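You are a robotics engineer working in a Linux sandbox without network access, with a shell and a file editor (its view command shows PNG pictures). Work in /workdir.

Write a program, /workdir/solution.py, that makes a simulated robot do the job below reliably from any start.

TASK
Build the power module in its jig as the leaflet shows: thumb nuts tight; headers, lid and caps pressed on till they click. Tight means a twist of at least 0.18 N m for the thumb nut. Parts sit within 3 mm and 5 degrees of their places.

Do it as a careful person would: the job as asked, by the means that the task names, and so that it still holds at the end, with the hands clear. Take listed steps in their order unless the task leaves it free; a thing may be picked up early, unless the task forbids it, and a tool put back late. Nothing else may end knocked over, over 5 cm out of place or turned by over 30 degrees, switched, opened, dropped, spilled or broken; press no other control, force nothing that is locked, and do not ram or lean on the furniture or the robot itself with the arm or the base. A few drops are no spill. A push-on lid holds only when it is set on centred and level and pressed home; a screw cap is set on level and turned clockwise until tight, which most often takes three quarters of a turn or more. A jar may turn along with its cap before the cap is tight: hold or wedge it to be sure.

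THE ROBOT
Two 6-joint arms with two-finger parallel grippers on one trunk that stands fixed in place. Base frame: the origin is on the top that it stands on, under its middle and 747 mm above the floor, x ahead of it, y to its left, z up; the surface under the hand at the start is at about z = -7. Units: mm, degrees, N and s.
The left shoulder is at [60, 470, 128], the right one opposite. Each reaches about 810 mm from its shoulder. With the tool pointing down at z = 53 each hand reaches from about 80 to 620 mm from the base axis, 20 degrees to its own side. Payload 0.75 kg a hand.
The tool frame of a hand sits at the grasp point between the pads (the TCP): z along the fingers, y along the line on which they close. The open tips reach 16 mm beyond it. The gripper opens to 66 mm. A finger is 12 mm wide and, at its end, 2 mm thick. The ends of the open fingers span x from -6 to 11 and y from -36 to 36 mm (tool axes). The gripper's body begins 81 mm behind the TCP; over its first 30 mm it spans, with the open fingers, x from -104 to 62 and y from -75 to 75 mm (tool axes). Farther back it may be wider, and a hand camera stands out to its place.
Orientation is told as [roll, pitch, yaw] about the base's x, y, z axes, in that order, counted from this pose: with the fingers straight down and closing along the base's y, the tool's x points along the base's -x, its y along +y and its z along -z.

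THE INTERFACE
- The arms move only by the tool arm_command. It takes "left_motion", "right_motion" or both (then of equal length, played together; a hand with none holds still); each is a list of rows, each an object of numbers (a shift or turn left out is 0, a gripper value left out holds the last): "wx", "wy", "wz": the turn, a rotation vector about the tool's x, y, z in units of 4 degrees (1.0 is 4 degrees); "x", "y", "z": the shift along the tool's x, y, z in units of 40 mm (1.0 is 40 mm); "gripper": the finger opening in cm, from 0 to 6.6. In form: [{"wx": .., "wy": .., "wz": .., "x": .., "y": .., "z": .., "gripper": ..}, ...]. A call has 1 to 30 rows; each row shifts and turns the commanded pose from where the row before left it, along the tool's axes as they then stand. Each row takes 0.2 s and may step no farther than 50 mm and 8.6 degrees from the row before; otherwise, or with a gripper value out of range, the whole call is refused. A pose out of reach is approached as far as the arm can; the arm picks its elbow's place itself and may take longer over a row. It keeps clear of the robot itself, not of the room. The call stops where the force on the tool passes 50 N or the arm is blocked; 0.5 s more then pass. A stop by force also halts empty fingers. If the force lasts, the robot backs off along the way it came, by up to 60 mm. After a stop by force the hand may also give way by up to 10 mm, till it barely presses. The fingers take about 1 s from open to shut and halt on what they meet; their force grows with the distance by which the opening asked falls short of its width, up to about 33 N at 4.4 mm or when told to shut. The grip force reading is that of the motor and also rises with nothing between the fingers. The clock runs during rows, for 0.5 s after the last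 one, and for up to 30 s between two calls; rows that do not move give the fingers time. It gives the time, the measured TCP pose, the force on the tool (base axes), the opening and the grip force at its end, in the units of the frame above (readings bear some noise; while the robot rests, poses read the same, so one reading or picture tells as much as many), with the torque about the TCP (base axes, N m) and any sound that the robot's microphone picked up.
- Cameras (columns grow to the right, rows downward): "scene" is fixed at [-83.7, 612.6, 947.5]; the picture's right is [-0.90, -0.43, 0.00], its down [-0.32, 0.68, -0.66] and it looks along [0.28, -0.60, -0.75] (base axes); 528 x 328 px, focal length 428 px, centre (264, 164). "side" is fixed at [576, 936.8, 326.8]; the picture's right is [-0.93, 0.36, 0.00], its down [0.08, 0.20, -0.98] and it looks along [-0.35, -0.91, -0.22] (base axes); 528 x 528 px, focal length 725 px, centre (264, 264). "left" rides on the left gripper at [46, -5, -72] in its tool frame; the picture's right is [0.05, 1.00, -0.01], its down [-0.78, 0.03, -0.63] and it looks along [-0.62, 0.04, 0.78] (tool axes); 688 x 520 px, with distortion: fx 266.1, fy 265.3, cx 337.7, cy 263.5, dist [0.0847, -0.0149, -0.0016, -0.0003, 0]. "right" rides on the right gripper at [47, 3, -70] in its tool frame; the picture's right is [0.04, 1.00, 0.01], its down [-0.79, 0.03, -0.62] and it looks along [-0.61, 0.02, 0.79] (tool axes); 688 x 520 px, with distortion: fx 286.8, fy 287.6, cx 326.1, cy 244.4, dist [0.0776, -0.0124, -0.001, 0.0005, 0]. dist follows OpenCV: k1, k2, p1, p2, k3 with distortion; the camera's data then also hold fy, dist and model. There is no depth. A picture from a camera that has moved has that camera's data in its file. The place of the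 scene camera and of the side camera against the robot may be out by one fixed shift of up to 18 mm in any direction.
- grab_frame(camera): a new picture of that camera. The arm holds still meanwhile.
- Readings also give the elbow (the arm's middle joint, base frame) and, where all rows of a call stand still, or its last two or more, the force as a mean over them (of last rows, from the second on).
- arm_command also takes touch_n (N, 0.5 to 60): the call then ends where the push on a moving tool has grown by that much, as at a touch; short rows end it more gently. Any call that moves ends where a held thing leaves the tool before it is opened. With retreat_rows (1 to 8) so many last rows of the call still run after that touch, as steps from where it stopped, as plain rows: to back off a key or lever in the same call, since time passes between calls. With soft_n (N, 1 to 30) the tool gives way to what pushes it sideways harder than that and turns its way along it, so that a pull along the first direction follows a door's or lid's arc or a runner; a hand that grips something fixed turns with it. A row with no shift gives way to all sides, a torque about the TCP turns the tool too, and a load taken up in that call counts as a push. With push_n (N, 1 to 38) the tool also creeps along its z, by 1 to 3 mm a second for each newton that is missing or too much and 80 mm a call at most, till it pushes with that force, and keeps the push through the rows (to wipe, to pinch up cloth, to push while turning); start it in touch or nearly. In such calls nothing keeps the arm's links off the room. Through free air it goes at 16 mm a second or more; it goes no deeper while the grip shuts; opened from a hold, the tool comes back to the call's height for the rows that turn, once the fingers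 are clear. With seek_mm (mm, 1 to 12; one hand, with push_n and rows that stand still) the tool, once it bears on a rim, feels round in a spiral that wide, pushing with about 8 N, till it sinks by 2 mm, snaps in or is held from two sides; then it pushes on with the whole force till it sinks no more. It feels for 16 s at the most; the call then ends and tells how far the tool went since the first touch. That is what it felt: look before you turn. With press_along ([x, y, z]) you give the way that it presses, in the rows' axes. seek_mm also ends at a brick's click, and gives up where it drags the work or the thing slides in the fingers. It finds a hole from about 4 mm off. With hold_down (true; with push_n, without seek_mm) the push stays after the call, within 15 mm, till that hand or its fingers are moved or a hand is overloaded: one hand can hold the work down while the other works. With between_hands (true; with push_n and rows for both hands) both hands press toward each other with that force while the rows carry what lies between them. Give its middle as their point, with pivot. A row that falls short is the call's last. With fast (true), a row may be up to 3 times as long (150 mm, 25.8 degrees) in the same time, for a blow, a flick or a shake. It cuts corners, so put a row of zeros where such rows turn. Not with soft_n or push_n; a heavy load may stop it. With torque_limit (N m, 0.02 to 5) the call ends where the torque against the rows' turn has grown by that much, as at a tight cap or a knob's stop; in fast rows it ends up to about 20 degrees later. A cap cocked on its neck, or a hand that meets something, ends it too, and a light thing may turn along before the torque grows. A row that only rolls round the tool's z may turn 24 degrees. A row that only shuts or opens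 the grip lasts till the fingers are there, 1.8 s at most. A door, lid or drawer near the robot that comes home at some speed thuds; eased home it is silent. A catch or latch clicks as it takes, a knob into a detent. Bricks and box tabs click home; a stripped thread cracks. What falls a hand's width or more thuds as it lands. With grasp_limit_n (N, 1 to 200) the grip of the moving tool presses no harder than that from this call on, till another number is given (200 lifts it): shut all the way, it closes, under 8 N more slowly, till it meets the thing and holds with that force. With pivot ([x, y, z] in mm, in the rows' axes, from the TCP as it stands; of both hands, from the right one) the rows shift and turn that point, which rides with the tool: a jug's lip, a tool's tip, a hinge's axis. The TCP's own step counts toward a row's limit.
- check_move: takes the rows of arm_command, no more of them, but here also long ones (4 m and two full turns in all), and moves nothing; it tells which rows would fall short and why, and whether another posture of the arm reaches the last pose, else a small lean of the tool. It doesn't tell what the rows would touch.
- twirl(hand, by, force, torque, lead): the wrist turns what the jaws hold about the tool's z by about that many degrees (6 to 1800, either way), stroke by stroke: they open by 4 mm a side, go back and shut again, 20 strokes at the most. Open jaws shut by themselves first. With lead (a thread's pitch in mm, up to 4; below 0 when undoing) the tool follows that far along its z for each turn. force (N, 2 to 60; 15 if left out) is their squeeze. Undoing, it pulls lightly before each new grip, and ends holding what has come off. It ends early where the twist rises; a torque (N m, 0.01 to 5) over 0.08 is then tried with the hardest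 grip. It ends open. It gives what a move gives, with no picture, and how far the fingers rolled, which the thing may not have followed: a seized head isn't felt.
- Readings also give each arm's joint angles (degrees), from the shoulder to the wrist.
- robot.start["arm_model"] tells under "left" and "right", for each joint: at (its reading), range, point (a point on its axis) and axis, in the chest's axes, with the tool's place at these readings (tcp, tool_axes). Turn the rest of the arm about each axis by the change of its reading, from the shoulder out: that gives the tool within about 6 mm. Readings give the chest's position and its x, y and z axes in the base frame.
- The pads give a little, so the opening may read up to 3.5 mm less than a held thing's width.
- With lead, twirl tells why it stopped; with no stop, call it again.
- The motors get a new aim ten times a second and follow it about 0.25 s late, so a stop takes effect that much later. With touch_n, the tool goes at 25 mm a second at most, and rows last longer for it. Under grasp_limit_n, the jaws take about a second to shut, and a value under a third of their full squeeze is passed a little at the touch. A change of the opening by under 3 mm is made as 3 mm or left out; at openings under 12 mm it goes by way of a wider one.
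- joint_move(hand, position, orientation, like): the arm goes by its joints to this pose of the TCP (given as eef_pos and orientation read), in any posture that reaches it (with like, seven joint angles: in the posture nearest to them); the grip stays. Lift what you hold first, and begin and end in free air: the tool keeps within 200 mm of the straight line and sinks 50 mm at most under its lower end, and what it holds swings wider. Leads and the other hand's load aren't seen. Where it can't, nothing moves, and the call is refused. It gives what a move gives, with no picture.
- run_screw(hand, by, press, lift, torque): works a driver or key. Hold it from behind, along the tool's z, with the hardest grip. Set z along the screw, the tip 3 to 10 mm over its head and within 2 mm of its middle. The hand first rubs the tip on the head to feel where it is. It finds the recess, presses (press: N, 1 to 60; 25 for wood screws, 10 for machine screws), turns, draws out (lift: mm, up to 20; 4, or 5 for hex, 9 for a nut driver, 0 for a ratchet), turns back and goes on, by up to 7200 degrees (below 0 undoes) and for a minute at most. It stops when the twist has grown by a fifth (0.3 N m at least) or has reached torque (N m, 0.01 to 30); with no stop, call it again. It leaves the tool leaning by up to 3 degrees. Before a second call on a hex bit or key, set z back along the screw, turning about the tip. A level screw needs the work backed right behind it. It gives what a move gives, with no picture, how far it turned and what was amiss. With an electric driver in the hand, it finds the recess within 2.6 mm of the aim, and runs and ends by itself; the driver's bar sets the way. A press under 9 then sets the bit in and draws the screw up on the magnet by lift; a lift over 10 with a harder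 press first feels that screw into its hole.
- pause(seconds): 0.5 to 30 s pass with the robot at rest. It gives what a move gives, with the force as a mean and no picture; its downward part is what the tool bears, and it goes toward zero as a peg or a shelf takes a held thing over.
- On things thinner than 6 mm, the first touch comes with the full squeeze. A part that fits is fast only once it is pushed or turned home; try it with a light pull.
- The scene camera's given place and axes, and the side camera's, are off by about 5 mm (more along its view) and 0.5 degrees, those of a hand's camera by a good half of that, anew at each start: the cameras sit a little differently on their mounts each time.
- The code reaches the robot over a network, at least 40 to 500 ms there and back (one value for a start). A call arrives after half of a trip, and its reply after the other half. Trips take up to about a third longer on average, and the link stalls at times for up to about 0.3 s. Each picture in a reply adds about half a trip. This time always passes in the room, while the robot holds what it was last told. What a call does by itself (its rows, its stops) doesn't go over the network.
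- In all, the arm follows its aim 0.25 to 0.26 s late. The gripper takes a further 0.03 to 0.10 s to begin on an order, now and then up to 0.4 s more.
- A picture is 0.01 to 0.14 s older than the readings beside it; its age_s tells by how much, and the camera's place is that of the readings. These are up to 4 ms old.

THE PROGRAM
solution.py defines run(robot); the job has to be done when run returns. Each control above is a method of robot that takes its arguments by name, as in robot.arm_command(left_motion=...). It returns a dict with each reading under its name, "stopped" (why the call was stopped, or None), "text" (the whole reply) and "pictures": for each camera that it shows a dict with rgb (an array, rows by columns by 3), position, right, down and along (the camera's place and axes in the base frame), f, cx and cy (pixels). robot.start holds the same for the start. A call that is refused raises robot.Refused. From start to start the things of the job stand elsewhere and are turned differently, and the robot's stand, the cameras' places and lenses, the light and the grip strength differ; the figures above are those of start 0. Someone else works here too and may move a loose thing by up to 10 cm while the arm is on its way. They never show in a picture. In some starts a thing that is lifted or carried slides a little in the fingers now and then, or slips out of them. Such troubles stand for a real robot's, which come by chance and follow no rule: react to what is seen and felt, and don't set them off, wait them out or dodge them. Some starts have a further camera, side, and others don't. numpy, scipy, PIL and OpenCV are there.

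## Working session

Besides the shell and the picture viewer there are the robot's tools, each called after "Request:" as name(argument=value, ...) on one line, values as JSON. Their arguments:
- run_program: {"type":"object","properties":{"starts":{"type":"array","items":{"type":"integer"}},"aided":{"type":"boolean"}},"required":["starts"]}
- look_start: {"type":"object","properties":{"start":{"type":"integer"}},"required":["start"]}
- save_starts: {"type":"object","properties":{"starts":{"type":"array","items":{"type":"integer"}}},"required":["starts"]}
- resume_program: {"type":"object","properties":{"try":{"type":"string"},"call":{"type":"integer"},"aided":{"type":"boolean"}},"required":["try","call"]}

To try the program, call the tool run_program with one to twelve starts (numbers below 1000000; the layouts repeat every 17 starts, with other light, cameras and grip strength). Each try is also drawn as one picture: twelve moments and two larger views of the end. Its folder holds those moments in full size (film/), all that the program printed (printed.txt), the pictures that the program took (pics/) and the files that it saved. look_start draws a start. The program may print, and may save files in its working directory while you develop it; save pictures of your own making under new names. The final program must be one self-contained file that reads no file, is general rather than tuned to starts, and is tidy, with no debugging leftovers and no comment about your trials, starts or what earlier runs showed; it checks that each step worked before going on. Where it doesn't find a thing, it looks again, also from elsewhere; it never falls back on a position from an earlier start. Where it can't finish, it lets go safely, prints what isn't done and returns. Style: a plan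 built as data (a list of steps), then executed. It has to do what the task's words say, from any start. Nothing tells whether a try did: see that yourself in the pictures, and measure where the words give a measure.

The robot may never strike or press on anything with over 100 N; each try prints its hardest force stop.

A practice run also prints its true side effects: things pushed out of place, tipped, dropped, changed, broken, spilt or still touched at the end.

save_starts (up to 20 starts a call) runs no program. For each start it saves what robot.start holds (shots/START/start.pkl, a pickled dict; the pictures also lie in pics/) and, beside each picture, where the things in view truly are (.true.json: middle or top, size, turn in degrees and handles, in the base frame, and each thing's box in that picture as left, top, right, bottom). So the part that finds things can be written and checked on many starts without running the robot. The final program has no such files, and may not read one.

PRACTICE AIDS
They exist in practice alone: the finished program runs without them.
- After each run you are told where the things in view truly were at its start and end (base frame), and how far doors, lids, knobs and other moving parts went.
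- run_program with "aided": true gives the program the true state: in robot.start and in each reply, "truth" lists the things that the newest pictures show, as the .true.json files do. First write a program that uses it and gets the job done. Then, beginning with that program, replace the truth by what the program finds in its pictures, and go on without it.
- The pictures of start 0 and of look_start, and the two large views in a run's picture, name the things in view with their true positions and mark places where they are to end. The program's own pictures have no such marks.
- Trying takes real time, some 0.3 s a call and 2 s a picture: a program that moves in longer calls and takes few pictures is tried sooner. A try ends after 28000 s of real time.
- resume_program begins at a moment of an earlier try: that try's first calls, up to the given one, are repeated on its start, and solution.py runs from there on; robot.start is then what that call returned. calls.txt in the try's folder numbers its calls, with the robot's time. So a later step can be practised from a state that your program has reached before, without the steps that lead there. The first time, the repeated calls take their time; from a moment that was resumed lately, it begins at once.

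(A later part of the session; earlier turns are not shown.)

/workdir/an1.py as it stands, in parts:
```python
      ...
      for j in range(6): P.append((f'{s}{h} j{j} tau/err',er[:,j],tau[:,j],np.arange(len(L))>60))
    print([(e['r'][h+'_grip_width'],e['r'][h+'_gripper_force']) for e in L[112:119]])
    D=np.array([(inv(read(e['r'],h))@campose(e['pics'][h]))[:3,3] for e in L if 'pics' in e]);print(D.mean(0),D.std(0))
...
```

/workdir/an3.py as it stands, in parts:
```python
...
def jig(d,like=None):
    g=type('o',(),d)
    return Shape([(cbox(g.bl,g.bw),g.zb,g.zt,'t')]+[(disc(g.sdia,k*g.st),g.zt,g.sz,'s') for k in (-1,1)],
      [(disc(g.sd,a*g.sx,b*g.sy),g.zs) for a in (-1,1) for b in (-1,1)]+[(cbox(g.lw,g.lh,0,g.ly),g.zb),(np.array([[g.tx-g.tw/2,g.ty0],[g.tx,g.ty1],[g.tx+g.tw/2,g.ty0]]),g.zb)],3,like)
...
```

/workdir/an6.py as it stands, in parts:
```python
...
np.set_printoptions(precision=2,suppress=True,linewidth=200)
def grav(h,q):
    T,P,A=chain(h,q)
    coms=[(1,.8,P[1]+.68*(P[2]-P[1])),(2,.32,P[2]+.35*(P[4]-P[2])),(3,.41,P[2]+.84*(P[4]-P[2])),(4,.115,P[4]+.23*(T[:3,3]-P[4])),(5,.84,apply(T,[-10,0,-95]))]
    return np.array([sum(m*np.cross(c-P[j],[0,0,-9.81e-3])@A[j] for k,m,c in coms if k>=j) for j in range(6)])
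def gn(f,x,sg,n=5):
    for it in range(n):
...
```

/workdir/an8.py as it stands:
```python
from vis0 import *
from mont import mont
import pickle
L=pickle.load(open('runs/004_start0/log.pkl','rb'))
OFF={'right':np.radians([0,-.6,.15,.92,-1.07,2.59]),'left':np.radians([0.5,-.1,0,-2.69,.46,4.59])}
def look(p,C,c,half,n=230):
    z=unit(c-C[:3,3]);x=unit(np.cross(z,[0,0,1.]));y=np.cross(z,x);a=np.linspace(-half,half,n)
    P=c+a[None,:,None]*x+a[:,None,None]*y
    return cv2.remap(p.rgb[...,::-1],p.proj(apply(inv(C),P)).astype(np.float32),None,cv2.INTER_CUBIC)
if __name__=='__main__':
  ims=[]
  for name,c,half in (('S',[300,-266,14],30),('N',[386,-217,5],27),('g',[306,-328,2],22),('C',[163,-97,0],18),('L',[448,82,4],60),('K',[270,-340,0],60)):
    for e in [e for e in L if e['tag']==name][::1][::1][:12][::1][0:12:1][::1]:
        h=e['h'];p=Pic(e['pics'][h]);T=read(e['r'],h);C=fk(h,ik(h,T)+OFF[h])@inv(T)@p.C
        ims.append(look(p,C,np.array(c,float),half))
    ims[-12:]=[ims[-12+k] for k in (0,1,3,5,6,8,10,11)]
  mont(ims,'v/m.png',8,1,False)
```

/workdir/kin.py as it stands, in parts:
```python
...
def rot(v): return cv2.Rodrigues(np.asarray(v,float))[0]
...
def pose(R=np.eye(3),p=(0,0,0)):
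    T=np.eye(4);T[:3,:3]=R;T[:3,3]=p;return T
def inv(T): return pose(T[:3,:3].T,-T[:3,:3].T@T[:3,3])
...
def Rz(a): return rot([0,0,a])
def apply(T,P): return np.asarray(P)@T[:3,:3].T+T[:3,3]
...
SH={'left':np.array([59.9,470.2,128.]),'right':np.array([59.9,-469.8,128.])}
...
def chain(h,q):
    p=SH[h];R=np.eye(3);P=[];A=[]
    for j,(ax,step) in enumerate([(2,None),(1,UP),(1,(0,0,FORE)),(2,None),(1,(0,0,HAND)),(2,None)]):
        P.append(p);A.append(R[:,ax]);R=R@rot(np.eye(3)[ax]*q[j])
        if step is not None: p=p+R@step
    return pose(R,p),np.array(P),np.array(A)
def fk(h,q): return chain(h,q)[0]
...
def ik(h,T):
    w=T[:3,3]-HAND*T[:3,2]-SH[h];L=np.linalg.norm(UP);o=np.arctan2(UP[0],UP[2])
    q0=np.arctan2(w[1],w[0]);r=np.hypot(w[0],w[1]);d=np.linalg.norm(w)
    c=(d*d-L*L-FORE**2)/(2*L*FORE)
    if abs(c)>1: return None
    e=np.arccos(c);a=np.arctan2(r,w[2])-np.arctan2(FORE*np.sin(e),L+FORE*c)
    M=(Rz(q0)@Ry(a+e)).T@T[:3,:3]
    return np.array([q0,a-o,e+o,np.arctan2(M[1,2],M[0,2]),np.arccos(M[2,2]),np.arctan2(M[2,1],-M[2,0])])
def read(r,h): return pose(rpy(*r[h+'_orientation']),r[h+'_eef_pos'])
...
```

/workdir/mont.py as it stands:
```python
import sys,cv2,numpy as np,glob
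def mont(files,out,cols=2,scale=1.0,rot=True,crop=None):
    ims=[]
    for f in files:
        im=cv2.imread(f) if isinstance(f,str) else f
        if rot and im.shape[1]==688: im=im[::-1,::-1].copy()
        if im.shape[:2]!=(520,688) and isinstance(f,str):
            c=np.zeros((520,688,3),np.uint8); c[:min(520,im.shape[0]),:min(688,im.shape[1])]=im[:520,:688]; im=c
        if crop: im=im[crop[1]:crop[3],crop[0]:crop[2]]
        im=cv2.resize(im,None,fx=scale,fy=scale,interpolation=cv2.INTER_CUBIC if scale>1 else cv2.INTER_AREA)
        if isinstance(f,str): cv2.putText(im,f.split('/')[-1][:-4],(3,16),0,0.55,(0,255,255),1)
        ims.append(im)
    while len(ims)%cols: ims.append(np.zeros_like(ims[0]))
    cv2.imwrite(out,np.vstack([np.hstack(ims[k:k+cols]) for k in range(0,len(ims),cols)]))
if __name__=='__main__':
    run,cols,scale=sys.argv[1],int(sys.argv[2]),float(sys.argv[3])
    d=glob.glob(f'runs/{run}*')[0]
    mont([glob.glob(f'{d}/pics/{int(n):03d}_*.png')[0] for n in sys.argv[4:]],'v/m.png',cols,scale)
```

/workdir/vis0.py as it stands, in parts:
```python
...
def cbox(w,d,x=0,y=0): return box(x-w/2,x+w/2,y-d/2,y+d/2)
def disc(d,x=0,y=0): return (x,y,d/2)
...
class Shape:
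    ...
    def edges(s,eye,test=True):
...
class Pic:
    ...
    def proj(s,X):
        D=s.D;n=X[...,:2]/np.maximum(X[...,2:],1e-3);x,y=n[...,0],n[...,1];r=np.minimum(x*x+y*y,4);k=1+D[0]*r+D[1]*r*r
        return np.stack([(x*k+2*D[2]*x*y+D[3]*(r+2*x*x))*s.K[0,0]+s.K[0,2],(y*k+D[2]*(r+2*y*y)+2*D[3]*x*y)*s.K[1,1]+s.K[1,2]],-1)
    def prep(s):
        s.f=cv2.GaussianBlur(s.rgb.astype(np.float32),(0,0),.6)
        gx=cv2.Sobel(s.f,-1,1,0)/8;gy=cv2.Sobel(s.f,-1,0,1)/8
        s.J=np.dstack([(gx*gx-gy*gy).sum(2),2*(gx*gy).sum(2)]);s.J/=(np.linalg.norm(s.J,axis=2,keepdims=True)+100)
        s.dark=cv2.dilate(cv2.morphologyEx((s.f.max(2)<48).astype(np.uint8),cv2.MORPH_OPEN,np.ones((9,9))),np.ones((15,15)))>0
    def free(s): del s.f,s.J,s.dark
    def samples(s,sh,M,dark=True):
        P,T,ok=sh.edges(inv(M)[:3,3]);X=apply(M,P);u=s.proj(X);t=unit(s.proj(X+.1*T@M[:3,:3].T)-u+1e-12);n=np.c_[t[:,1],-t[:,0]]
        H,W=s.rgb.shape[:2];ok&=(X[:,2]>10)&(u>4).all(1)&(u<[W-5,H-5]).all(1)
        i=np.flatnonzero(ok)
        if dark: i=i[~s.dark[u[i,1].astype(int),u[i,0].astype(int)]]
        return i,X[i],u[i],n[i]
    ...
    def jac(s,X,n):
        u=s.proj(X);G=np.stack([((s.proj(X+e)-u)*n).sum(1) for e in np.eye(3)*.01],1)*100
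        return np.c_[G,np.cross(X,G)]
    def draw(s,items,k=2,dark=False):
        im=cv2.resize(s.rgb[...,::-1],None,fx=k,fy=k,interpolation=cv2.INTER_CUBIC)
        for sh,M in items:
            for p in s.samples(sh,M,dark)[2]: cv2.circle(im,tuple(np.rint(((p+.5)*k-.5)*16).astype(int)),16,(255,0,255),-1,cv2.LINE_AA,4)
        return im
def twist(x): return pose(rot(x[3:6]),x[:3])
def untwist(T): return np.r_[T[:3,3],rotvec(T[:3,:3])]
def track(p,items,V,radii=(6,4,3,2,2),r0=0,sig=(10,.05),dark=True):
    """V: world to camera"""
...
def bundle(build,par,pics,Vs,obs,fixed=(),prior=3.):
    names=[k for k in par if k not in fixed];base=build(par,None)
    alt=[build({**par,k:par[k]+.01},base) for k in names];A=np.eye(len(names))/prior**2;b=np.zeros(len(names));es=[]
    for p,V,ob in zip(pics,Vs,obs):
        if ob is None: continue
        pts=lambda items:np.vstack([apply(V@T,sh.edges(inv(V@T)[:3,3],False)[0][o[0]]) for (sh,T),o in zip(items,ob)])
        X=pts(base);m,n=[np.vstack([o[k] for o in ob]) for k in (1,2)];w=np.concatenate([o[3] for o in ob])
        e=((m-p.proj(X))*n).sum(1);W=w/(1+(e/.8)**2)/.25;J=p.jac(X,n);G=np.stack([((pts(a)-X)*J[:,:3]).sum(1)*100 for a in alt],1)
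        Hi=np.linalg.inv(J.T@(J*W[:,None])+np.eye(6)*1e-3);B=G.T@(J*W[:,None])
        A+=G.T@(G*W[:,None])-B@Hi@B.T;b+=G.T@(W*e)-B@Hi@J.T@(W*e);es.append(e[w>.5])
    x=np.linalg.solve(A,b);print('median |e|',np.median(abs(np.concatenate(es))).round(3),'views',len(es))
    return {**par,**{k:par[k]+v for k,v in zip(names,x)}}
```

View /workdir/v/m.png

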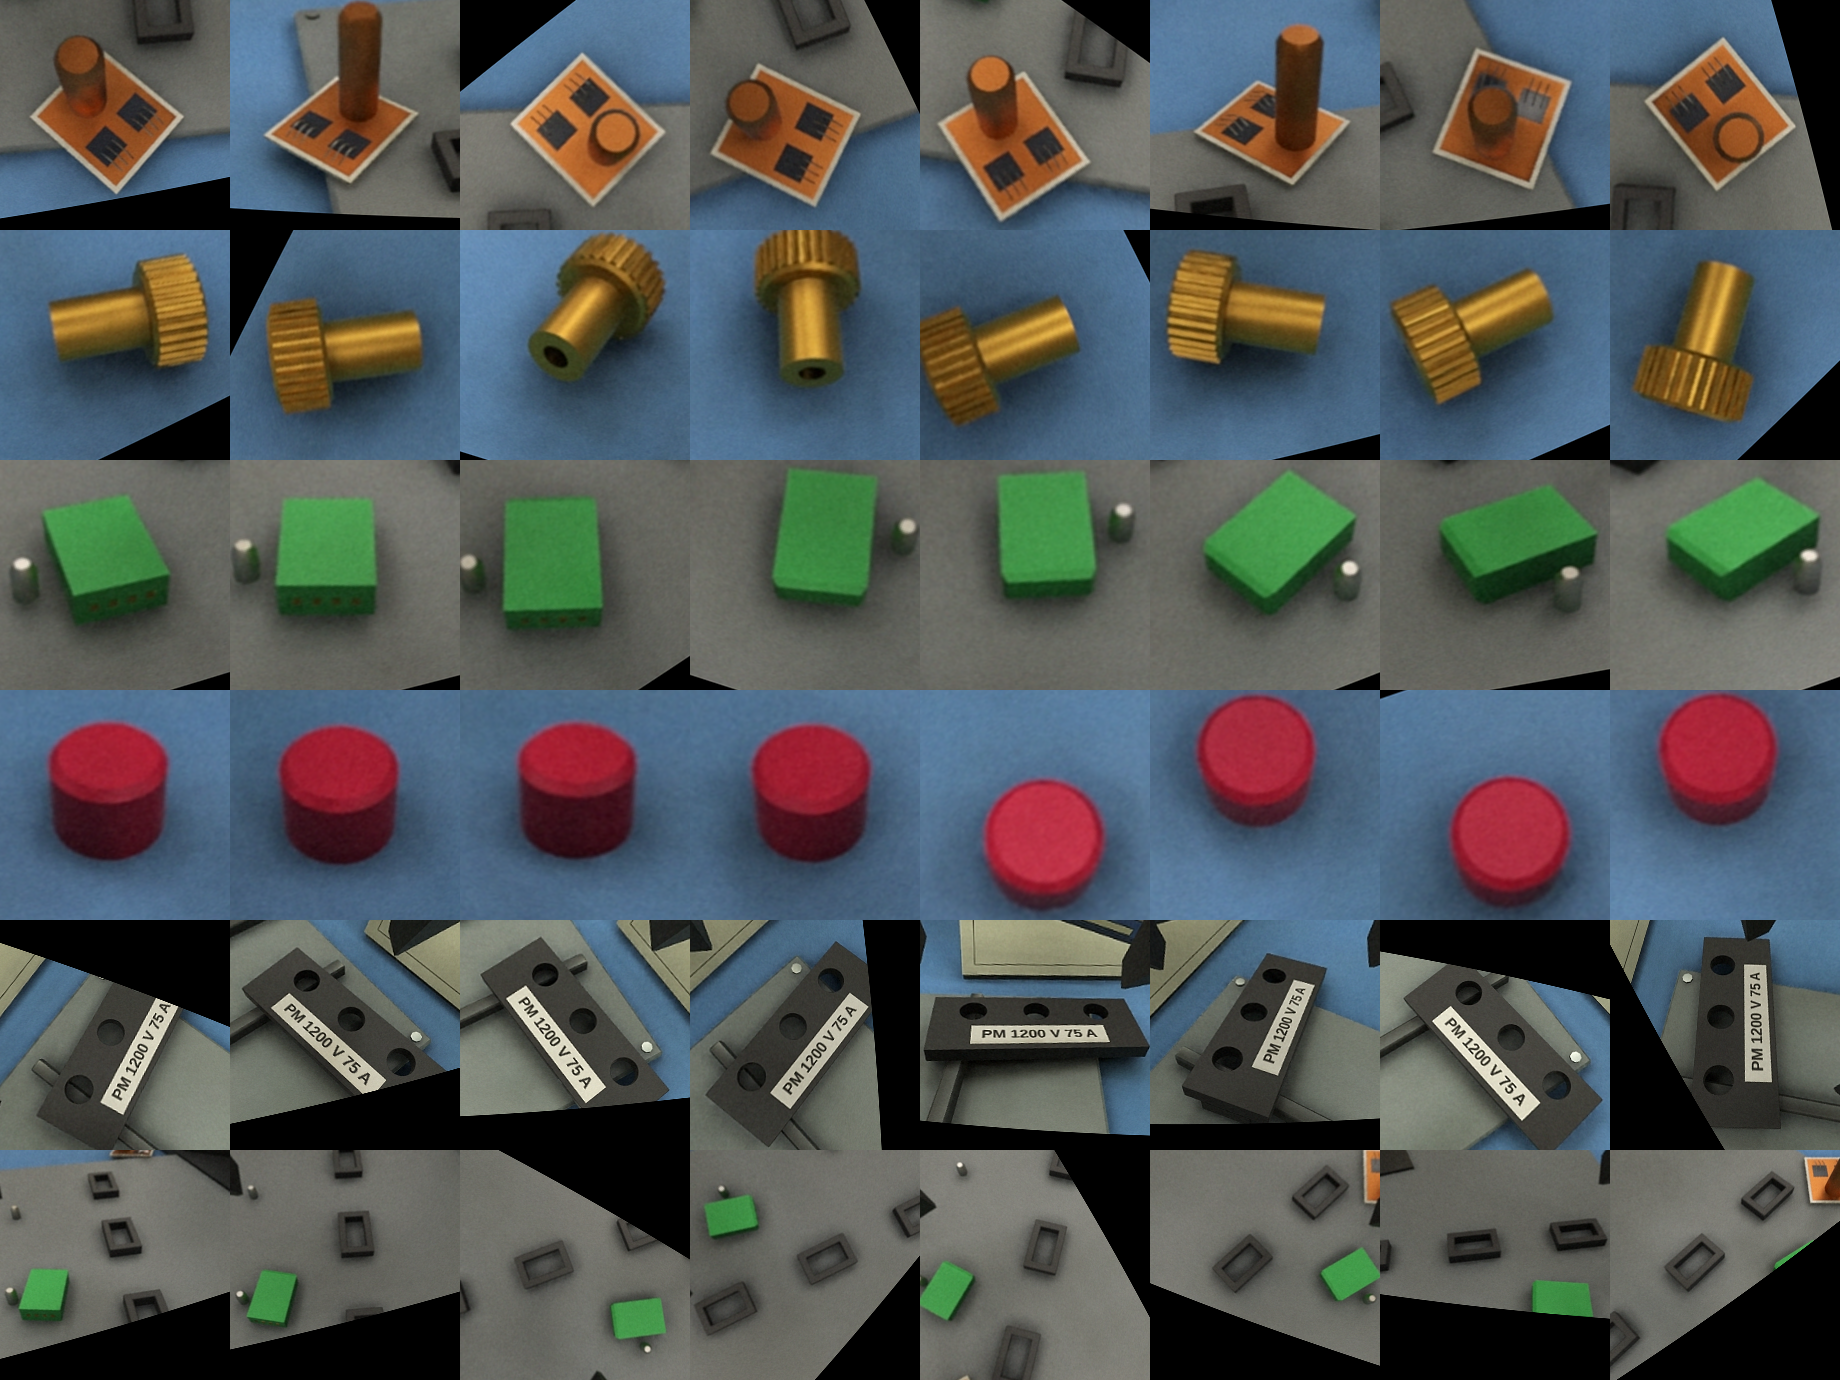

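```bash
cd /workdir; cat > ba.py <<'E'
from vis0 import *
import pickle
np.set_printoptions(precision=2,suppress=True,linewidth=200)
U=np.array([1,1,1,np.pi/180,np.pi/180,np.pi/180])
def load(runs):
    W=[]
    for run in runs:
        for e in pickle.load(open(f'runs/{run}/log.pkl','rb')):
            if 'pics' in e:
                h=e['h'];p=Pic(e['pics'][h]);p.h=h;p.T=read(e['r'],h);p.tag=e.get('tag','');p.g=e['r'][h+'_grip_width'];W.append(p)
    for h in SH:
        O=[p for p in W if p.h==h];X=twist(np.mean([untwist(inv(p.T)@p.C) for p in O],0))
        for p in O: p.X=X;p.q=(ik(h,p.T)+ik(h,p.C@inv(X)))/2
    return W
def vec(d,k,n=6): return np.array([d.get(f'{k}{i}',0.) for i in range(n)])
def view(d,p): return inv(fk(p.h,p.q+np.radians(vec(d,p.h+'o')))@p.X@twist(vec(d,p.h+'c')*U))@pose(p=-vec(d,p.h+'b',3))
def solve(build,par,W,its,fixed=(),sig=(.15,.0005),dark=True,prior={},verbose=True):
    for radii,r0,sg in its:
        names=[k for k in par if k not in fixed];base=build(par,None);pa=[{**par,k:par[k]+.01} for k in names]
        alt=[base if k.startswith(('left','right')) else build(d,base) for k,d in zip(names,pa)]
        A=np.diag([prior.get(k,5.)**-2 for k in names]);b=np.array([-par[k]/prior[k]**2 if k in prior else 0. for k in names]);es=[];dv=[]
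        for p in W:
            V=view(par,p);p.prep();r=track(p,base,V,radii,r0,sg,dark);p.free();p.sc=r[2] if r else 0
            if not r or r[2]<.3: continue
            ob=r[3];dv.append(untwist(r[0]@inv(V))/U);p.V=r[0]
            pts=lambda items:np.vstack([apply(T,sh.edges(inv(V@T)[:3,3],False)[0][o[0]]) for (sh,T),o in zip(items,ob)])
            Pw=pts(base);X=apply(V,Pw);m,n=[np.vstack([o[k] for o in ob]) for k in (1,2)];w=np.concatenate([o[3] for o in ob])
            e=((m-p.proj(X))*n).sum(1);e1=((m-p.proj(apply(r[0],Pw)))*n).sum(1);Wt=w/(1+(e1/(.35*radii[-1]))**2)/.25;J=p.jac(X,n)
            G=np.stack([(((apply(view(d,p),Pw) if a is base else apply(V,pts(a)))-X)*J[:,:3]).sum(1)*100 for a,d in zip(alt,pa)],1)
            Hi=np.linalg.inv(J.T@(J*Wt[:,None])+np.diag(np.repeat(sig,3)**-2.));B=G.T@(J*Wt[:,None])
            A+=G.T@(G*Wt[:,None])-B@Hi@B.T;b+=G.T@(Wt*e)-B@Hi@J.T@(Wt*e);es.append(np.c_[e,e1][w>.5])
        x=np.linalg.solve(A,b);par={**par,**{k:par[k]+v for k,v in zip(names,x)}}
        if verbose: print('median |e|',np.median(abs(np.vstack(es)),0),'views',len(es),'dv',np.median(np.abs(dv),0)*1.5)
    sd=np.sqrt(np.diag(np.linalg.inv(A)));print(' '.join('%s=%.2f(%.2f)'%(k,par[k],s) for k,s in zip(names,sd)),'| e',np.median(abs(np.vstack(es)),0),len(es))
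    return par
E
cat > an9.py <<'E'
from ba import *
from an3 import jig
def trays(d,like=None):
    g=type('o',(),d)
    return Shape([(cbox(g.kw,g.kd,g.kx+k*g.kp,g.ky),g.tz,g.kz,'t') for k in (-1,0,1)]+[(cbox(g.rw,g.rl,g.rx+k*g.rp,g.ry),g.tz,g.rz,'tb') for k in (-1,1)]+[(cbox(175,85,-268,-8),9,16,''),(cbox(125,55,-198,155),4,22,''),(cbox(90,60,-250,-75),4,25,''),(cbox(60,60,180,90),4,8,''),(cbox(90,120,340,-30),4,12,'')]
      +[(cbox(g.lW,g.lD,g.lx,g.lyy),0,g.tz,'t'),(cbox(g.qW,g.qD,g.qx,g.qy),0,g.tz,'t')],
      [(disc(g.td,g.lx+a*g.lsx,g.lyy+b*g.lsy),g.tzs) for a in (-1,1) for b in (-1,1)]+[(disc(g.td,g.qx+a*g.qsx,g.qy+b*g.qsy),g.tzs) for a,b in ((-1,-1),(-1,1),(1,1))]+[(cbox(g.qlw,g.qlh,g.qx,g.qly),g.tz)]+[(disc(g.pd,g.px+k*g.pp,g.py),g.pz) for k in (-1,1)],4,like)
def TJ(d): return pose(Rz(np.radians(d['ja']))@rot(np.radians([d['jr'],d['jp'],0])),[d['jx'],d['jy'],d['jz']])
def build1(d,like): return [(jig(d,like and like[0][0]),TJ(d))]
def build(d,like): return build1(d,like)+[(trays(d,like and like[1][0]),TJ(d))]
if __name__=='__main__':
    W=load(['003_start0','004_start0']);W=W[:60]+W[88:148]+[p for p in W[176:] if p.tag not in('rest','fing')]
    par={k:v*1.046 for k,v in pickle.load(open('jig0.pkl','rb'))[0].items()};par.update(zb=6,zs=7.2,zt=19.8,bl=159,sz=36,jx=250,jy=-67,jz=-3,ja=-103.3,jr=0,jp=0)
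    for h,o in (('right',[1,-.6,.15,.92,-1.07,2.59]),('left',[1.9,-.1,0,-2.69,.46,4.59])):
        for i in range(6): par[f'{h}o{i}']=o[i];par[f'{h}c{i}']=0
    pr={f'{h}c{i}':3 if i<3 else .3 for h in SH for i in range(6)}
    Wj=W[:40]+W[60:100]+[p for p in W if p.tag=='J']
    par=solve(build1,par,Wj,[((8,6,5,4,3),40,(20,.1))]*2,[k for k in par if not k.startswith(('left','right','j'))],prior=pr)
    par=solve(build1,par,Wj,[((4,3),0,(1,.005))]*3+[((2,),0,(.3,.001))]*2,['zb','sz'],prior=pr)
    pickle.dump(par,open('par1.pkl','wb'))
    from an2 import rect
    R=[]
    for p in W[::3]:
        u,v=np.meshgrid(np.arange(-400,400,.5),np.arange(220,-120,-.5));P=apply(TJ(par),np.stack([u,v,0*u+5.],-1));V=view(par,p);X=apply(V,P)
        im=cv2.remap(p.rgb[...,::-1],p.proj(X).astype(np.float32),None,cv2.INTER_LINEAR).astype(np.float32);w=(im.max(2)>40)*(inv(V)[2,3]/np.linalg.norm(X,axis=2))**10
        R=[R[0]+im*w[...,None],R[1]+w] if R else [im*w[...,None],w+1e-12]
    cv2.imwrite('v/m.png',R[0]/R[1][...,None])
E
time python3 an9.py
```

```text
median |e| [6.23 0.1 ] views 103 dv [4.43 7.79 5.   0.75 0.42 0.38]
median |e| [0.54 0.1 ] views 104 dv [1.04 1.58 1.   0.45 0.23 0.16]
jx=261.02(0.17) jy=-71.95(0.10) jz=-2.95(0.16) ja=-104.50(0.03) jr=0.40(0.02) jp=-0.17(0.02) righto0=-0.56(0.02) rightc0=0.22(0.27) righto1=-0.35(0.03) rightc1=-3.66(0.09) righto2=-0.10(0.03) rightc2=-3.41(0.08) righto3=0.86(0.01) rightc3=-0.28(0.01) righto4=-1.07(0.02) rightc4=0.16(0.18) righto5=2.29(0.30) rightc5=0.13(0.23) lefto0=1.71(0.02) leftc0=-2.60(0.24) lefto1=-0.45(0.03) leftc1=-4.88(0.10) lefto2=-0.59(0.03) leftc2=-0.47(0.10) lefto3=-2.91(0.01) leftc3=-0.07(0.02) lefto4=0.91(0.02) leftc4=-0.02(0.19) lefto5=5.63(0.30) leftc5=-0.00(0.23) | e [0.54 0.1 ] 104
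median |e| [0.33 0.1 ] views 103 dv [0.47 0.49 0.39 0.12 0.11 0.07]
median |e| [0.24 0.09] views 104 dv [0.35 0.36 0.33 0.09 0.09 0.06]
median |e| [0.21 0.09] views 104 dv [0.32 0.42 0.28 0.09 0.08 0.06]
median |e| [0.21 0.1 ] views 104 dv [0.12 0.13 0.13 0.02 0.02 0.02]
median |e| [0.21 0.1 ] views 104 dv [0.13 0.12 0.12 0.02 0.02 0.02]
sx=95.15(0.04) sy=38.05(0.02) sd=8.10(0.01) zs=7.17(0.03) bl=158.31(0.07) bw=32.62(0.02) zt=19.87(0.02) st=68.52(0.03) sdia=5.65(0.01) lw=66.82(0.04) lh=12.55(0.01) ly=-38.05(0.02) tx=-61.86(0.03) tw=19.55(0.06) ty0=-32.21(0.02) ty1=-44.91(0.04) jx=260.14(0.17) jy=-70.83(0.10) jz=-0.97(0.16) ja=-104.37(0.03) jr=0.50(0.02) jp=0.12(0.02) righto0=-0.39(0.02) rightc0=0.22(0.27) righto1=-0.62(0.03) rightc1=-3.80(0.09) righto2=-0.08(0.03) rightc2=-3.12(0.11) righto3=0.87(0.01) rightc3=-0.29(0.02) righto4=-1.09(0.02) rightc4=0.16(0.18) righto5=2.32(0.30) rightc5=0.13(0.23) lefto0=1.44(0.02) leftc0=-2.20(0.26) lefto1=-0.30(0.03) leftc1=-2.34(0.10) lefto2=-0.44(0.03) leftc2=-4.64(0.12) lefto3=-2.64(0.01) leftc3=0.07(0.02) lefto4=0.72(0.02) leftc4=-0.07(0.19) lefto5=5.23(0.30) leftc5=-0.03(0.23) | e [0.21 0.1 ] 104[ WARN:0@37.764] global loadsave.cpp:1063 imwrite_ Unsupported depth image for selected encoder is fallbacked to CV_8U.

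real	0m37.931s
user	0m37.078s
sys	0m1.210s
```

View /workdir/v/m.png

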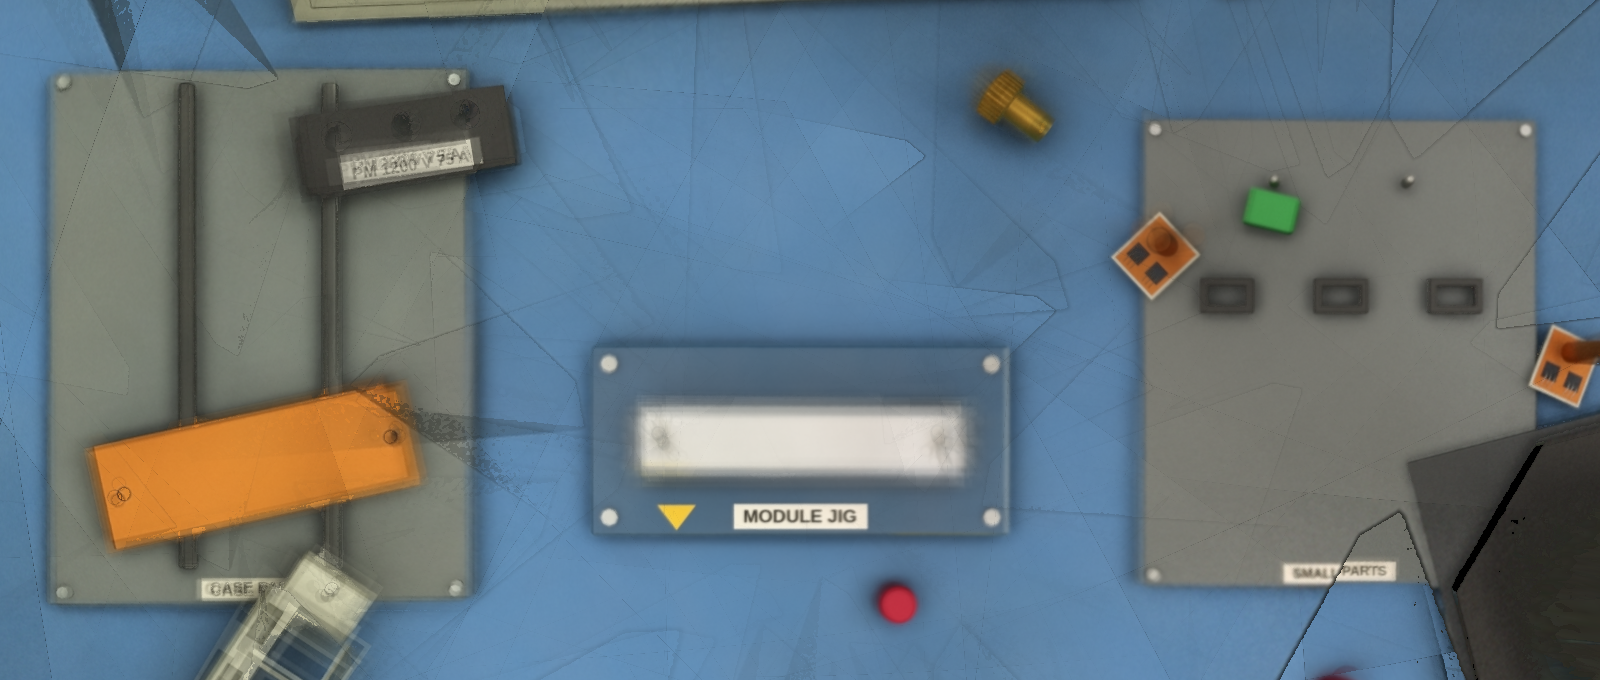

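```bash
cd /workdir; python3 - <<'E'
s=open('ba.py').read()
s=s.replace("def view(d,p): return inv(fk(p.h,p.q+np.radians(vec(d,p.h+'o')))@p.X@twist(vec(d,p.h+'c')*U))@pose(p=-vec(d,p.h+'b',3))",
"""def grav(h,q):
    T,P,A=chain(h,q)
    coms=[(1,.8,P[1]+.68*(P[2]-P[1])),(2,.32,P[2]+.35*(P[4]-P[2])),(3,.41,P[2]+.84*(P[4]-P[2])),(4,.115,P[4]+.23*(T[:3,3]-P[4])),(5,.84,apply(T,[-10,0,-95]))]
    return np.array([sum(m*np.cross(c-P[j],[0,0,-9.81e-3])@A[j] for k,m,c in coms if k>=j) for j in range(6)])
def view(d,p): return inv(pose(p=SH[p.h])@twist(vec(d,p.h+'b')*U)@pose(p=-SH[p.h])@fk(p.h,p.q+np.radians(vec(d,p.h+'o')+vec(d,p.h+'f')*p.gr))@p.X@twist(vec(d,p.h+'c')*U))""")
s=s.replace("p.q=(ik(h,p.T)+ik(h,p.C@inv(X)))/2","p.q=(ik(h,p.T)+ik(h,p.C@inv(X)))/2;p.gr=grav(h,p.q)")
s=s.replace("p.V=r[0]","p.V=r[0];p.H=r[1]")
s=s.replace("G=np.stack([(((apply","G=np.stack([0*e if k.startswith('left' if p.h=='right' else 'right') else (((apply").replace("for a,d in zip(alt,pa)],1)","for a,d,k in zip(alt,pa,names)],1)")
open('ba.py','w').write(s)
E
cat > an10.py <<'E'
from an9 import *
W=load(['003_start0','004_start0']);W=W[:60]+W[88:148]+[p for p in W[176:] if p.tag not in('rest','fing')]
par=pickle.load(open('par1.pkl','rb'))
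par.update(kw=26.5,kd=17,kx=270.5,kp=56.7,ky=72,tz=4,kz=10,rw=7,rl=243,rx=-270,rp=35.7,ry=57,rz=12,td=6,lx=-270.5,lsx=97.7,lyy=52.5,lsy=127.5,tzs=5,qx=270.3,qsx=92.6,qy=43.8,qsy=111,qlw=56,qlh=9.5,qly=-66,lW=207,lD=266,qW=196,qD=232,pd=2.8,px=270.5,pp=33.3,py=129,pz=11)
pr={f'{h}c{i}':3 if i<3 else .3 for h in SH for i in range(6)}
par.update(jr=0,jp=0)
for h in SH:
    for i in range(5): par[f'{h}b{i}']=0;pr[f'{h}b{i}']=5 if i<3 else .5
    for i in (1,2,3,4): par[f'{h}f{i}']=0;pr[f'{h}f{i}']=1
par=solve(build,par,W,[((6,4,3),8,(3,.015))]*3+[((3,2),0,(1,.004))]*2+[((2,),0,(.4,.0015))],['zb','sz','jr','jp'],prior=pr)
pickle.dump(par,open('par2.pkl','wb'))
items=build(par,None);O=[]
for p in W:
    p.prep();r=track(p,items,view(par,p),(3,2,2),0,(2,.01));p.free()
    if r and r[2]>.4: O.append(dict(h=p.h,q=p.q,gr=p.gr,X=p.X,V=r[0]@TJ(par),H=r[1]))
pickle.dump(O,open('poses2.pkl','wb'))
E
time python3 an10.py
```

```text
median |e| [0.68 0.23] views 237 dv [1.71 1.81 0.87 0.52 0.41 0.36]
median |e| [0.37 0.2 ] views 237 dv [0.64 0.6  0.29 0.13 0.17 0.1 ]
median |e| [0.27 0.17] views 237 dv [0.41 0.37 0.23 0.08 0.1  0.06]
median |e| [0.26 0.16] views 236 dv [0.3  0.3  0.24 0.07 0.07 0.05]
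median |e| [0.25 0.16] views 236 dv [0.29 0.27 0.22 0.06 0.06 0.05]
median |e| [0.25 0.17] views 236 dv [0.16 0.15 0.17 0.03 0.03 0.03]
sx=94.94(0.02) sy=37.98(0.01) sd=8.07(0.01) zs=7.18(0.02) bl=158.11(0.03) bw=32.62(0.01) zt=19.69(0.01) st=68.37(0.01) sdia=5.64(0.01) lw=66.67(0.02) lh=12.54(0.01) ly=-38.00(0.01) tx=-61.72(0.02) tw=19.51(0.06) ty0=-32.13(0.01) ty1=-44.81(0.04) jx=256.18(2.91) jy=-70.89(3.04) jz=-2.21(2.89) ja=-104.20(0.41) righto0=0.00(0.41) rightc0=0.43(0.27) righto1=-0.55(0.03) rightc1=-3.84(0.05) righto2=-0.17(0.03) rightc2=-3.02(0.06) righto3=0.90(0.01) rightc3=-0.27(0.01) righto4=-1.06(0.01) rightc4=0.12(0.18) righto5=2.56(0.30) rightc5=0.09(0.23) lefto0=1.10(0.41) leftc0=-1.90(0.26) lefto1=0.10(0.04) leftc1=-1.79(0.06) lefto2=-0.53(0.05) leftc2=-5.04(0.07) lefto3=-2.72(0.01) leftc3=0.12(0.01) lefto4=0.65(0.01) leftc4=-0.14(0.19) lefto5=4.77(0.30) leftc5=-0.09(0.23) kw=26.53(0.03) kd=17.04(0.02) kx=269.89(0.04) kp=57.10(0.02) ky=73.47(0.02) tz=1.70(0.02) kz=7.36(0.03) rw=7.05(0.01) rl=240.66(0.08) rx=-270.19(0.03) rp=35.93(0.01) ry=59.54(0.04) rz=9.20(0.02) td=5.33(0.02) lx=-269.90(0.03) lsx=98.04(0.03) lyy=55.12(0.02) lsy=128.06(0.03) tzs=3.52(0.02) qx=269.96(0.04) qsx=93.23(0.03) qy=45.12(0.02) qsy=112.09(0.02) qlw=56.81(0.10) qlh=9.93(0.03) qly=-66.72(0.03) lW=207.70(0.03) lD=267.34(0.05) qW=197.49(0.05) qD=234.89(0.04) pd=2.67(0.02) px=269.89(0.04) pp=33.30(0.02) py=130.55(0.03) pz=9.31(0.03) leftb0=-0.03(4.58) leftb1=1.69(2.93) leftb2=-0.69(2.89) leftb3=-0.29(0.02) leftb4=0.17(0.01) leftf1=0.00(0.00) leftf2=0.00(0.01) leftf3=-0.11(0.02) leftf4=-0.15(0.03) rightb0=-0.06(4.32) rightb1=-1.72(2.93) rightb2=0.74(2.89) rightb3=-0.02(0.02) rightb4=0.58(0.01) rightf1=0.00(0.00) rightf2=-0.01(0.01) rightf3=-0.01(0.02) rightf4=-0.01(0.02) | e [0.25 0.17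] 236
real	1m31.800s
user	2m43.025s
sys	0m5.025s
```

```bash
cd /workdir; export OMP_NUM_THREADS=1; cat > an11.py <<'E'
from ba import *
from an9 import TJ
O=pickle.load(open('poses2.pkl','rb'));par=pickle.load(open('par2.pkl','rb'));T0=TJ(par)
steps=[(2,(0,0,0)),(1,UP),(1,(0,0,FORE)),(2,(0,0,0)),(1,(0,0,HAND)),(2,(0,0,0))]
def full(d,o):
    T=pose(p=SH[o['h']])
    for j,(ax,st) in enumerate(steps):
        T=T@twist(vec(d,f'L{j}_')*U)@pose(rot(np.eye(3)[ax]*(o['q'][j]*(1+d.get(f'g{j}',0)/100)+np.radians(d.get(f'f{j}',0)*o['gr'][j]))))@pose(p=st)
    return T@o['X']@twist(vec(d,'c')*U)
basic=[f'L0_{i}' for i in range(6)]+['L1_4','L2_4','L3_5','L4_4']+[f'c{i}' for i in range(6)]
for h in SH:
    W=[o for o in O if o['h']==h]
    Ls=[np.linalg.cholesky(np.linalg.inv(np.linalg.inv(o['H']+np.eye(6)*1e-3)+np.diag([.15]*3+[.0005]*3)**2)).T for o in W]
    for extra in ([],['L1_0','L1_1','L1_3','L2_2','L2_3','L2_5','L3_0','L3_3','L4_0','L4_2','L4_3','L5_0','L5_1','L5_3'],[f'g{j}' for j in range(6)],['f1','f2','f3','f4']):
        names=basic+extra;x=np.zeros(len(names))
        def f(x):
            d=dict(zip(names,x));d['L5_5']=par[h+'o5'];return np.concatenate([l@untwist(o['V']@inv(T0)@full(d,o)) for l,o in zip(Ls,W)])
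        for it in range(3):
            r=f(x);J=np.stack([(f(x+e*1e-3)-r)*1e3 for e in np.eye(len(x))],1);dx=0*x
            for k in range(6):
                e=(r+J@dx).reshape(-1,6);w=np.repeat(1/(1+(e*e).mean(1)/2),6) if k or it else np.ones(len(r))
                A=J.T@(J*w[:,None])+np.eye(len(x))/25;dx=-np.linalg.solve(A,J.T@(w*r)+x/25)
            x=x+dx
        print(h,'chi',(np.median(abs(f(x)))*1.5).round(3),' '.join('%s=%.2f(%.2f)'%a for a in zip(names,x,np.sqrt(np.diag(np.linalg.inv(A)))) if a[0] in (extra or basic)))
E
python3 an11.py
```

```text
left chi 1.148 L0_0=-0.12(0.09) L0_1=1.71(0.06) L0_2=-0.09(0.14) L0_3=-0.32(0.02) L0_4=0.16(0.02) L0_5=1.11(0.01) L1_4=0.17(0.03) L2_4=-0.53(0.02) L3_5=-2.72(0.01) L4_4=0.64(0.02) c0=-1.91(0.03) c1=-2.04(0.06) c2=-4.70(0.06) c3=0.12(0.01) c4=-0.14(0.01) c5=-0.09(0.01)
left chi 1.12 L1_0=0.27(0.27) L1_1=-0.07(0.28) L1_3=-0.05(0.03) L2_2=0.09(0.11) L2_3=-0.03(0.02) L2_5=0.05(0.02) L3_0=0.37(0.25) L3_3=-0.07(0.03) L4_0=-0.21(0.16) L4_2=-0.20(0.16) L4_3=0.04(0.03) L5_0=0.01(0.13) L5_1=0.32(0.12) L5_3=-0.02(0.02)
left chi 1.052 g0=-0.03(0.02) g1=0.06(0.03) g2=0.08(0.02) g3=0.15(0.04) g4=0.15(0.04) g5=0.01(0.01)
left chi 1.138 f1=0.00(0.00) f2=-0.01(0.02) f3=-0.12(0.03) f4=-0.13(0.03)
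right chi 0.922 L0_0=-0.06(0.07) L0_1=-1.72(0.05) L0_2=0.97(0.10) L0_3=-0.03(0.02) L0_4=0.58(0.01) L0_5=0.01(0.01) L1_4=-0.53(0.02) L2_4=-0.20(0.02) L3_5=0.90(0.01) L4_4=-1.08(0.01) c0=0.41(0.03) c1=-3.92(0.05) c2=-2.94(0.05) c3=-0.28(0.01) c4=0.13(0.01) c5=0.10(0.01)
right chi 0.868 L1_0=-0.54(0.18) L1_1=0.08(0.20) L1_3=0.01(0.02) L2_2=-0.08(0.10) L2_3=0.00(0.02) L2_5=0.03(0.02) L3_0=0.27(0.20) L3_3=0.02(0.03) L4_0=-0.21(0.13) L4_2=-0.02(0.11) L4_3=0.01(0.02) L5_0=-0.14(0.11) L5_1=0.05(0.10) L5_3=-0.03(0.02)
right chi 0.871 g0=-0.09(0.02) g1=-0.04(0.03) g2=-0.03(0.02) g3=0.02(0.03) g4=0.01(0.03) g5=0.02(0.01)
right chi 0.896 f1=0.00(0.00) f2=-0.00(0.01) f3=0.00(0.03) f4=0.00(0.02)
```

```bash
cd /workdir; export OMP_NUM_THREADS=1
cat > an12.py <<'E'
from an9 import *
from an8 import look
from mont import mont
import sys
W=load(['004_start0'])
arm={k:v for k,v in pickle.load(open('par2.pkl','rb')).items() if k.startswith(('left','right'))}
def TP(d): return pose(Rz(np.radians(d['A']))@Ry(np.radians(d['B']))@Rx(np.radians(d['G'])),[d['X'],d['Y'],d['Z']])
def mk(f):
    def build(d,like):
        g=type('o',(),d);s,m,st,c=f(g);return [(Shape(s,m,st,like and like[0][0]),TP(d)@pose(p=(0,0,-c)))]
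    return build
M={
'P':(lambda g:([(cbox(g.l,g.w),0,g.h)],[(disc(g.d,k*g.s),g.h) for k in(-1,1)],4,2),dict(l=156,w=51.4,h=3.8,d=6.8,s=68.4,X=313,Y=196,Z=10,A=-92,B=0,G=0)),
'H':(lambda g:([(cbox(g.l,g.w),0,g.h,'ts'),(cbox(g.el,g.ew),0,g.eh,'ts')],[(disc(g.d,k*g.s),g.eh) for k in(-1,1)]+[(cbox(g.bw,g.bd,k*g.p,g.by),g.h) for k in(-1,0,1)]+[(cbox(g.sw,g.sd,k*g.sp,g.sy),g.h) for k in(-1,0,1)],3,7.6),dict(l=106,w=51.4,h=15.2,el=156,ew=34,eh=7,d=6.8,s=68.4,bw=31.5,bd=35,p=34,by=5.5,sw=18,sd=8.5,sp=34,sy=-19.5,X=199,Y=226,Z=9,A=133,B=5,G=0)),
'L':(lambda g:([(cbox(g.l,g.w),g.z,g.h)],[(disc(g.d,k*g.p,g.y),g.h) for k in(-1,0,1)]+[(cbox(g.lw,g.lh,0,g.ly),g.h)],3,7),dict(l=106,w=39,h=14,z=9,d=13,p=34,y=7,lw=68,lh=13,ly=-10,X=448,Y=82,Z=6,A=-96,B=5,G=0)),
'S':(lambda g:([(cbox(g.l,g.w),0,g.z,'t'),(disc(g.d,0,g.y),g.z,g.h,'sb')],[(disc(g.td,0,g.y),g.th),(cbox(g.il,g.iw),g.z)]+[(cbox(g.c,g.c,k*g.cx,g.cy),g.cz) for k in (-1,1)],2,17.5),dict(l=29.4,w=33.2,z=1.5,d=11,y=6,h=32,td=8,th=35,il=26,iw=30,c=7.5,cx=6.5,cy=-6,cz=2,X=300,Y=-266,Z=18,A=-151,B=0,G=0)),
'N':(lambda g:([(disc(g.d),0,g.z,'sb'),(disc(g.D),g.z,g.h)],[(disc(g.b),0,-1),(disc(g.b),g.h)],2,16.5),dict(d=14,D=25,z=21,h=33,b=6,X=386,Y=-217,Z=7,A=-51+180,B=0,G=90)),
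'g':(lambda g:([(cbox(g.l,g.w),g.z,g.h,'ts'),(cbox(g.l2,g.w2),0,g.z,'b')],[],1.5,12.5),dict(l=17.2,w=7.6,h=24.8,z=1.5,l2=15.5,w2=6,X=306,Y=-328,Z=4,A=152,B=0,G=90)),
'C':(lambda g:([(disc(g.d),0,g.z,'sbt')],[(disc(g.td),g.h)],2,6.8),dict(d=18,z=12.5,h=13.6,td=16,X=163,Y=-97,Z=1,A=0,B=0,G=0)),
}
FIX={'P':[],'H':['h'],'L':['h'],'S':['z','h'],'N':['B'],'g':['z'],'C':['A']}
if __name__=='__main__':
  ims=[];res={}
  for k,(f,par) in M.items():
    w=[p for p in W if p.tag==k];b=mk(f);print(k);par={**par,**arm}
    par=solve(b,par,w,[((6,4,3),10,(3,.005))]*3,[n for n in par if n not in 'XYZABG']+FIX[k],dark=k!='L',verbose=False)
    par=solve(b,par,w,[((5,4),0,(.5,.001))]*3+[((2,),0,(.3,.001))]*4,list(arm)+FIX[k],sig=(.25,.0007),dark=k!='L',verbose=False);res[k]=par
    for p in w[::4]:
        it=[(s,view(par,p)@T) for s,T in b(par,None)];u=p.samples(*it[0],False)[2];c=(u.min(0)+u.max(0))/2;r=np.ptp(u,axis=0).max()*.6;sc=int(np.ceil(150/r))
        ims.append(cv2.resize(cv2.getRectSubPix(p.draw(it,sc),(int(2*r*sc),)*2,tuple(c*sc)),(300,300),interpolation=cv2.INTER_AREA)[::-1,::-1])
  mont(ims,'v/m.png',6,1,False);pickle.dump(res,open('parts.pkl','wb'))
E
python3 an12.py | grep -v '^X'
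```

```text
P
l=156.29(0.22) w=50.85(0.07) h=0.04(0.10) d=6.85(0.06) s=68.60(0.11) X=314.60(0.08) Y=196.15(0.09) Z=13.03(0.21) A=-92.02(0.02) B=-0.08(0.04) G=-0.02(0.08) | e [0.12 0.06] 12
H
l=100.76(0.10) w=51.37(0.05) el=156.15(0.16) ew=37.89(0.05) eh=5.65(0.04) d=6.71(0.04) s=68.59(0.08) bw=30.61(0.04) bd=34.42(0.04) p=32.87(0.03) by=6.15(0.01) sw=18.06(0.04) sd=8.52(0.02) sp=32.85(0.04) sy=-19.38(0.02) X=199.98(0.08) Y=226.04(0.08) Z=8.17(0.16) A=132.80(0.01) B=5.23(0.02) G=0.07(0.04) | e [0.11 0.07] 12
L
l=106.51(0.14) w=39.46(0.05) z=6.32(0.07) d=14.08(0.03) p=32.84(0.05) y=7.80(0.02) lw=66.73(0.10) lh=12.50(0.03) ly=-10.50(0.02) X=449.97(0.09) Y=83.08(0.08) Z=5.40(0.18) A=-95.39(0.02) B=4.71(0.04) G=0.10(0.08) | e [0.29 0.12] 12
S
l=29.70(0.04) w=33.53(0.05) d=11.19(0.03) y=7.60(0.03) td=8.56(0.03) th=34.42(0.07) il=26.61(0.04) iw=30.41(0.05) c=8.51(0.03) cx=6.65(0.02) cy=-5.72(0.02) cz=1.85(0.04) X=303.24(0.08) Y=-265.44(0.08) Z=17.76(0.19) A=-150.94(0.04) B=0.00(0.04) G=0.02(0.06) | e [0.25 0.09] 12
N
d=14.02(0.04) D=25.16(0.05) z=21.85(0.04) h=32.30(0.05) b=5.94(0.12) X=389.54(0.08) Y=-216.14(0.08) Z=6.43(0.16) A=128.81(0.06) G=90.02(0.11) | e [0.37 0.25] 12
g
l=17.25(0.03) w=7.46(0.06) h=24.88(0.04) l2=16.02(0.14) w2=5.57(0.10) X=310.21(0.08) Y=-327.23(0.09) Z=3.60(0.13) A=152.34(0.08) B=-0.15(0.16) G=89.88(0.17) | e [0.29 0.1 ] 12
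C
d=17.91(0.03) z=12.24(0.06) h=13.84(0.07) td=15.30(0.04) X=165.26(0.10) Y=-97.56(0.08) Z=0.52(0.18) B=0.04(0.14) G=-0.03(0.14) | e [0.29 0.16] 12
```

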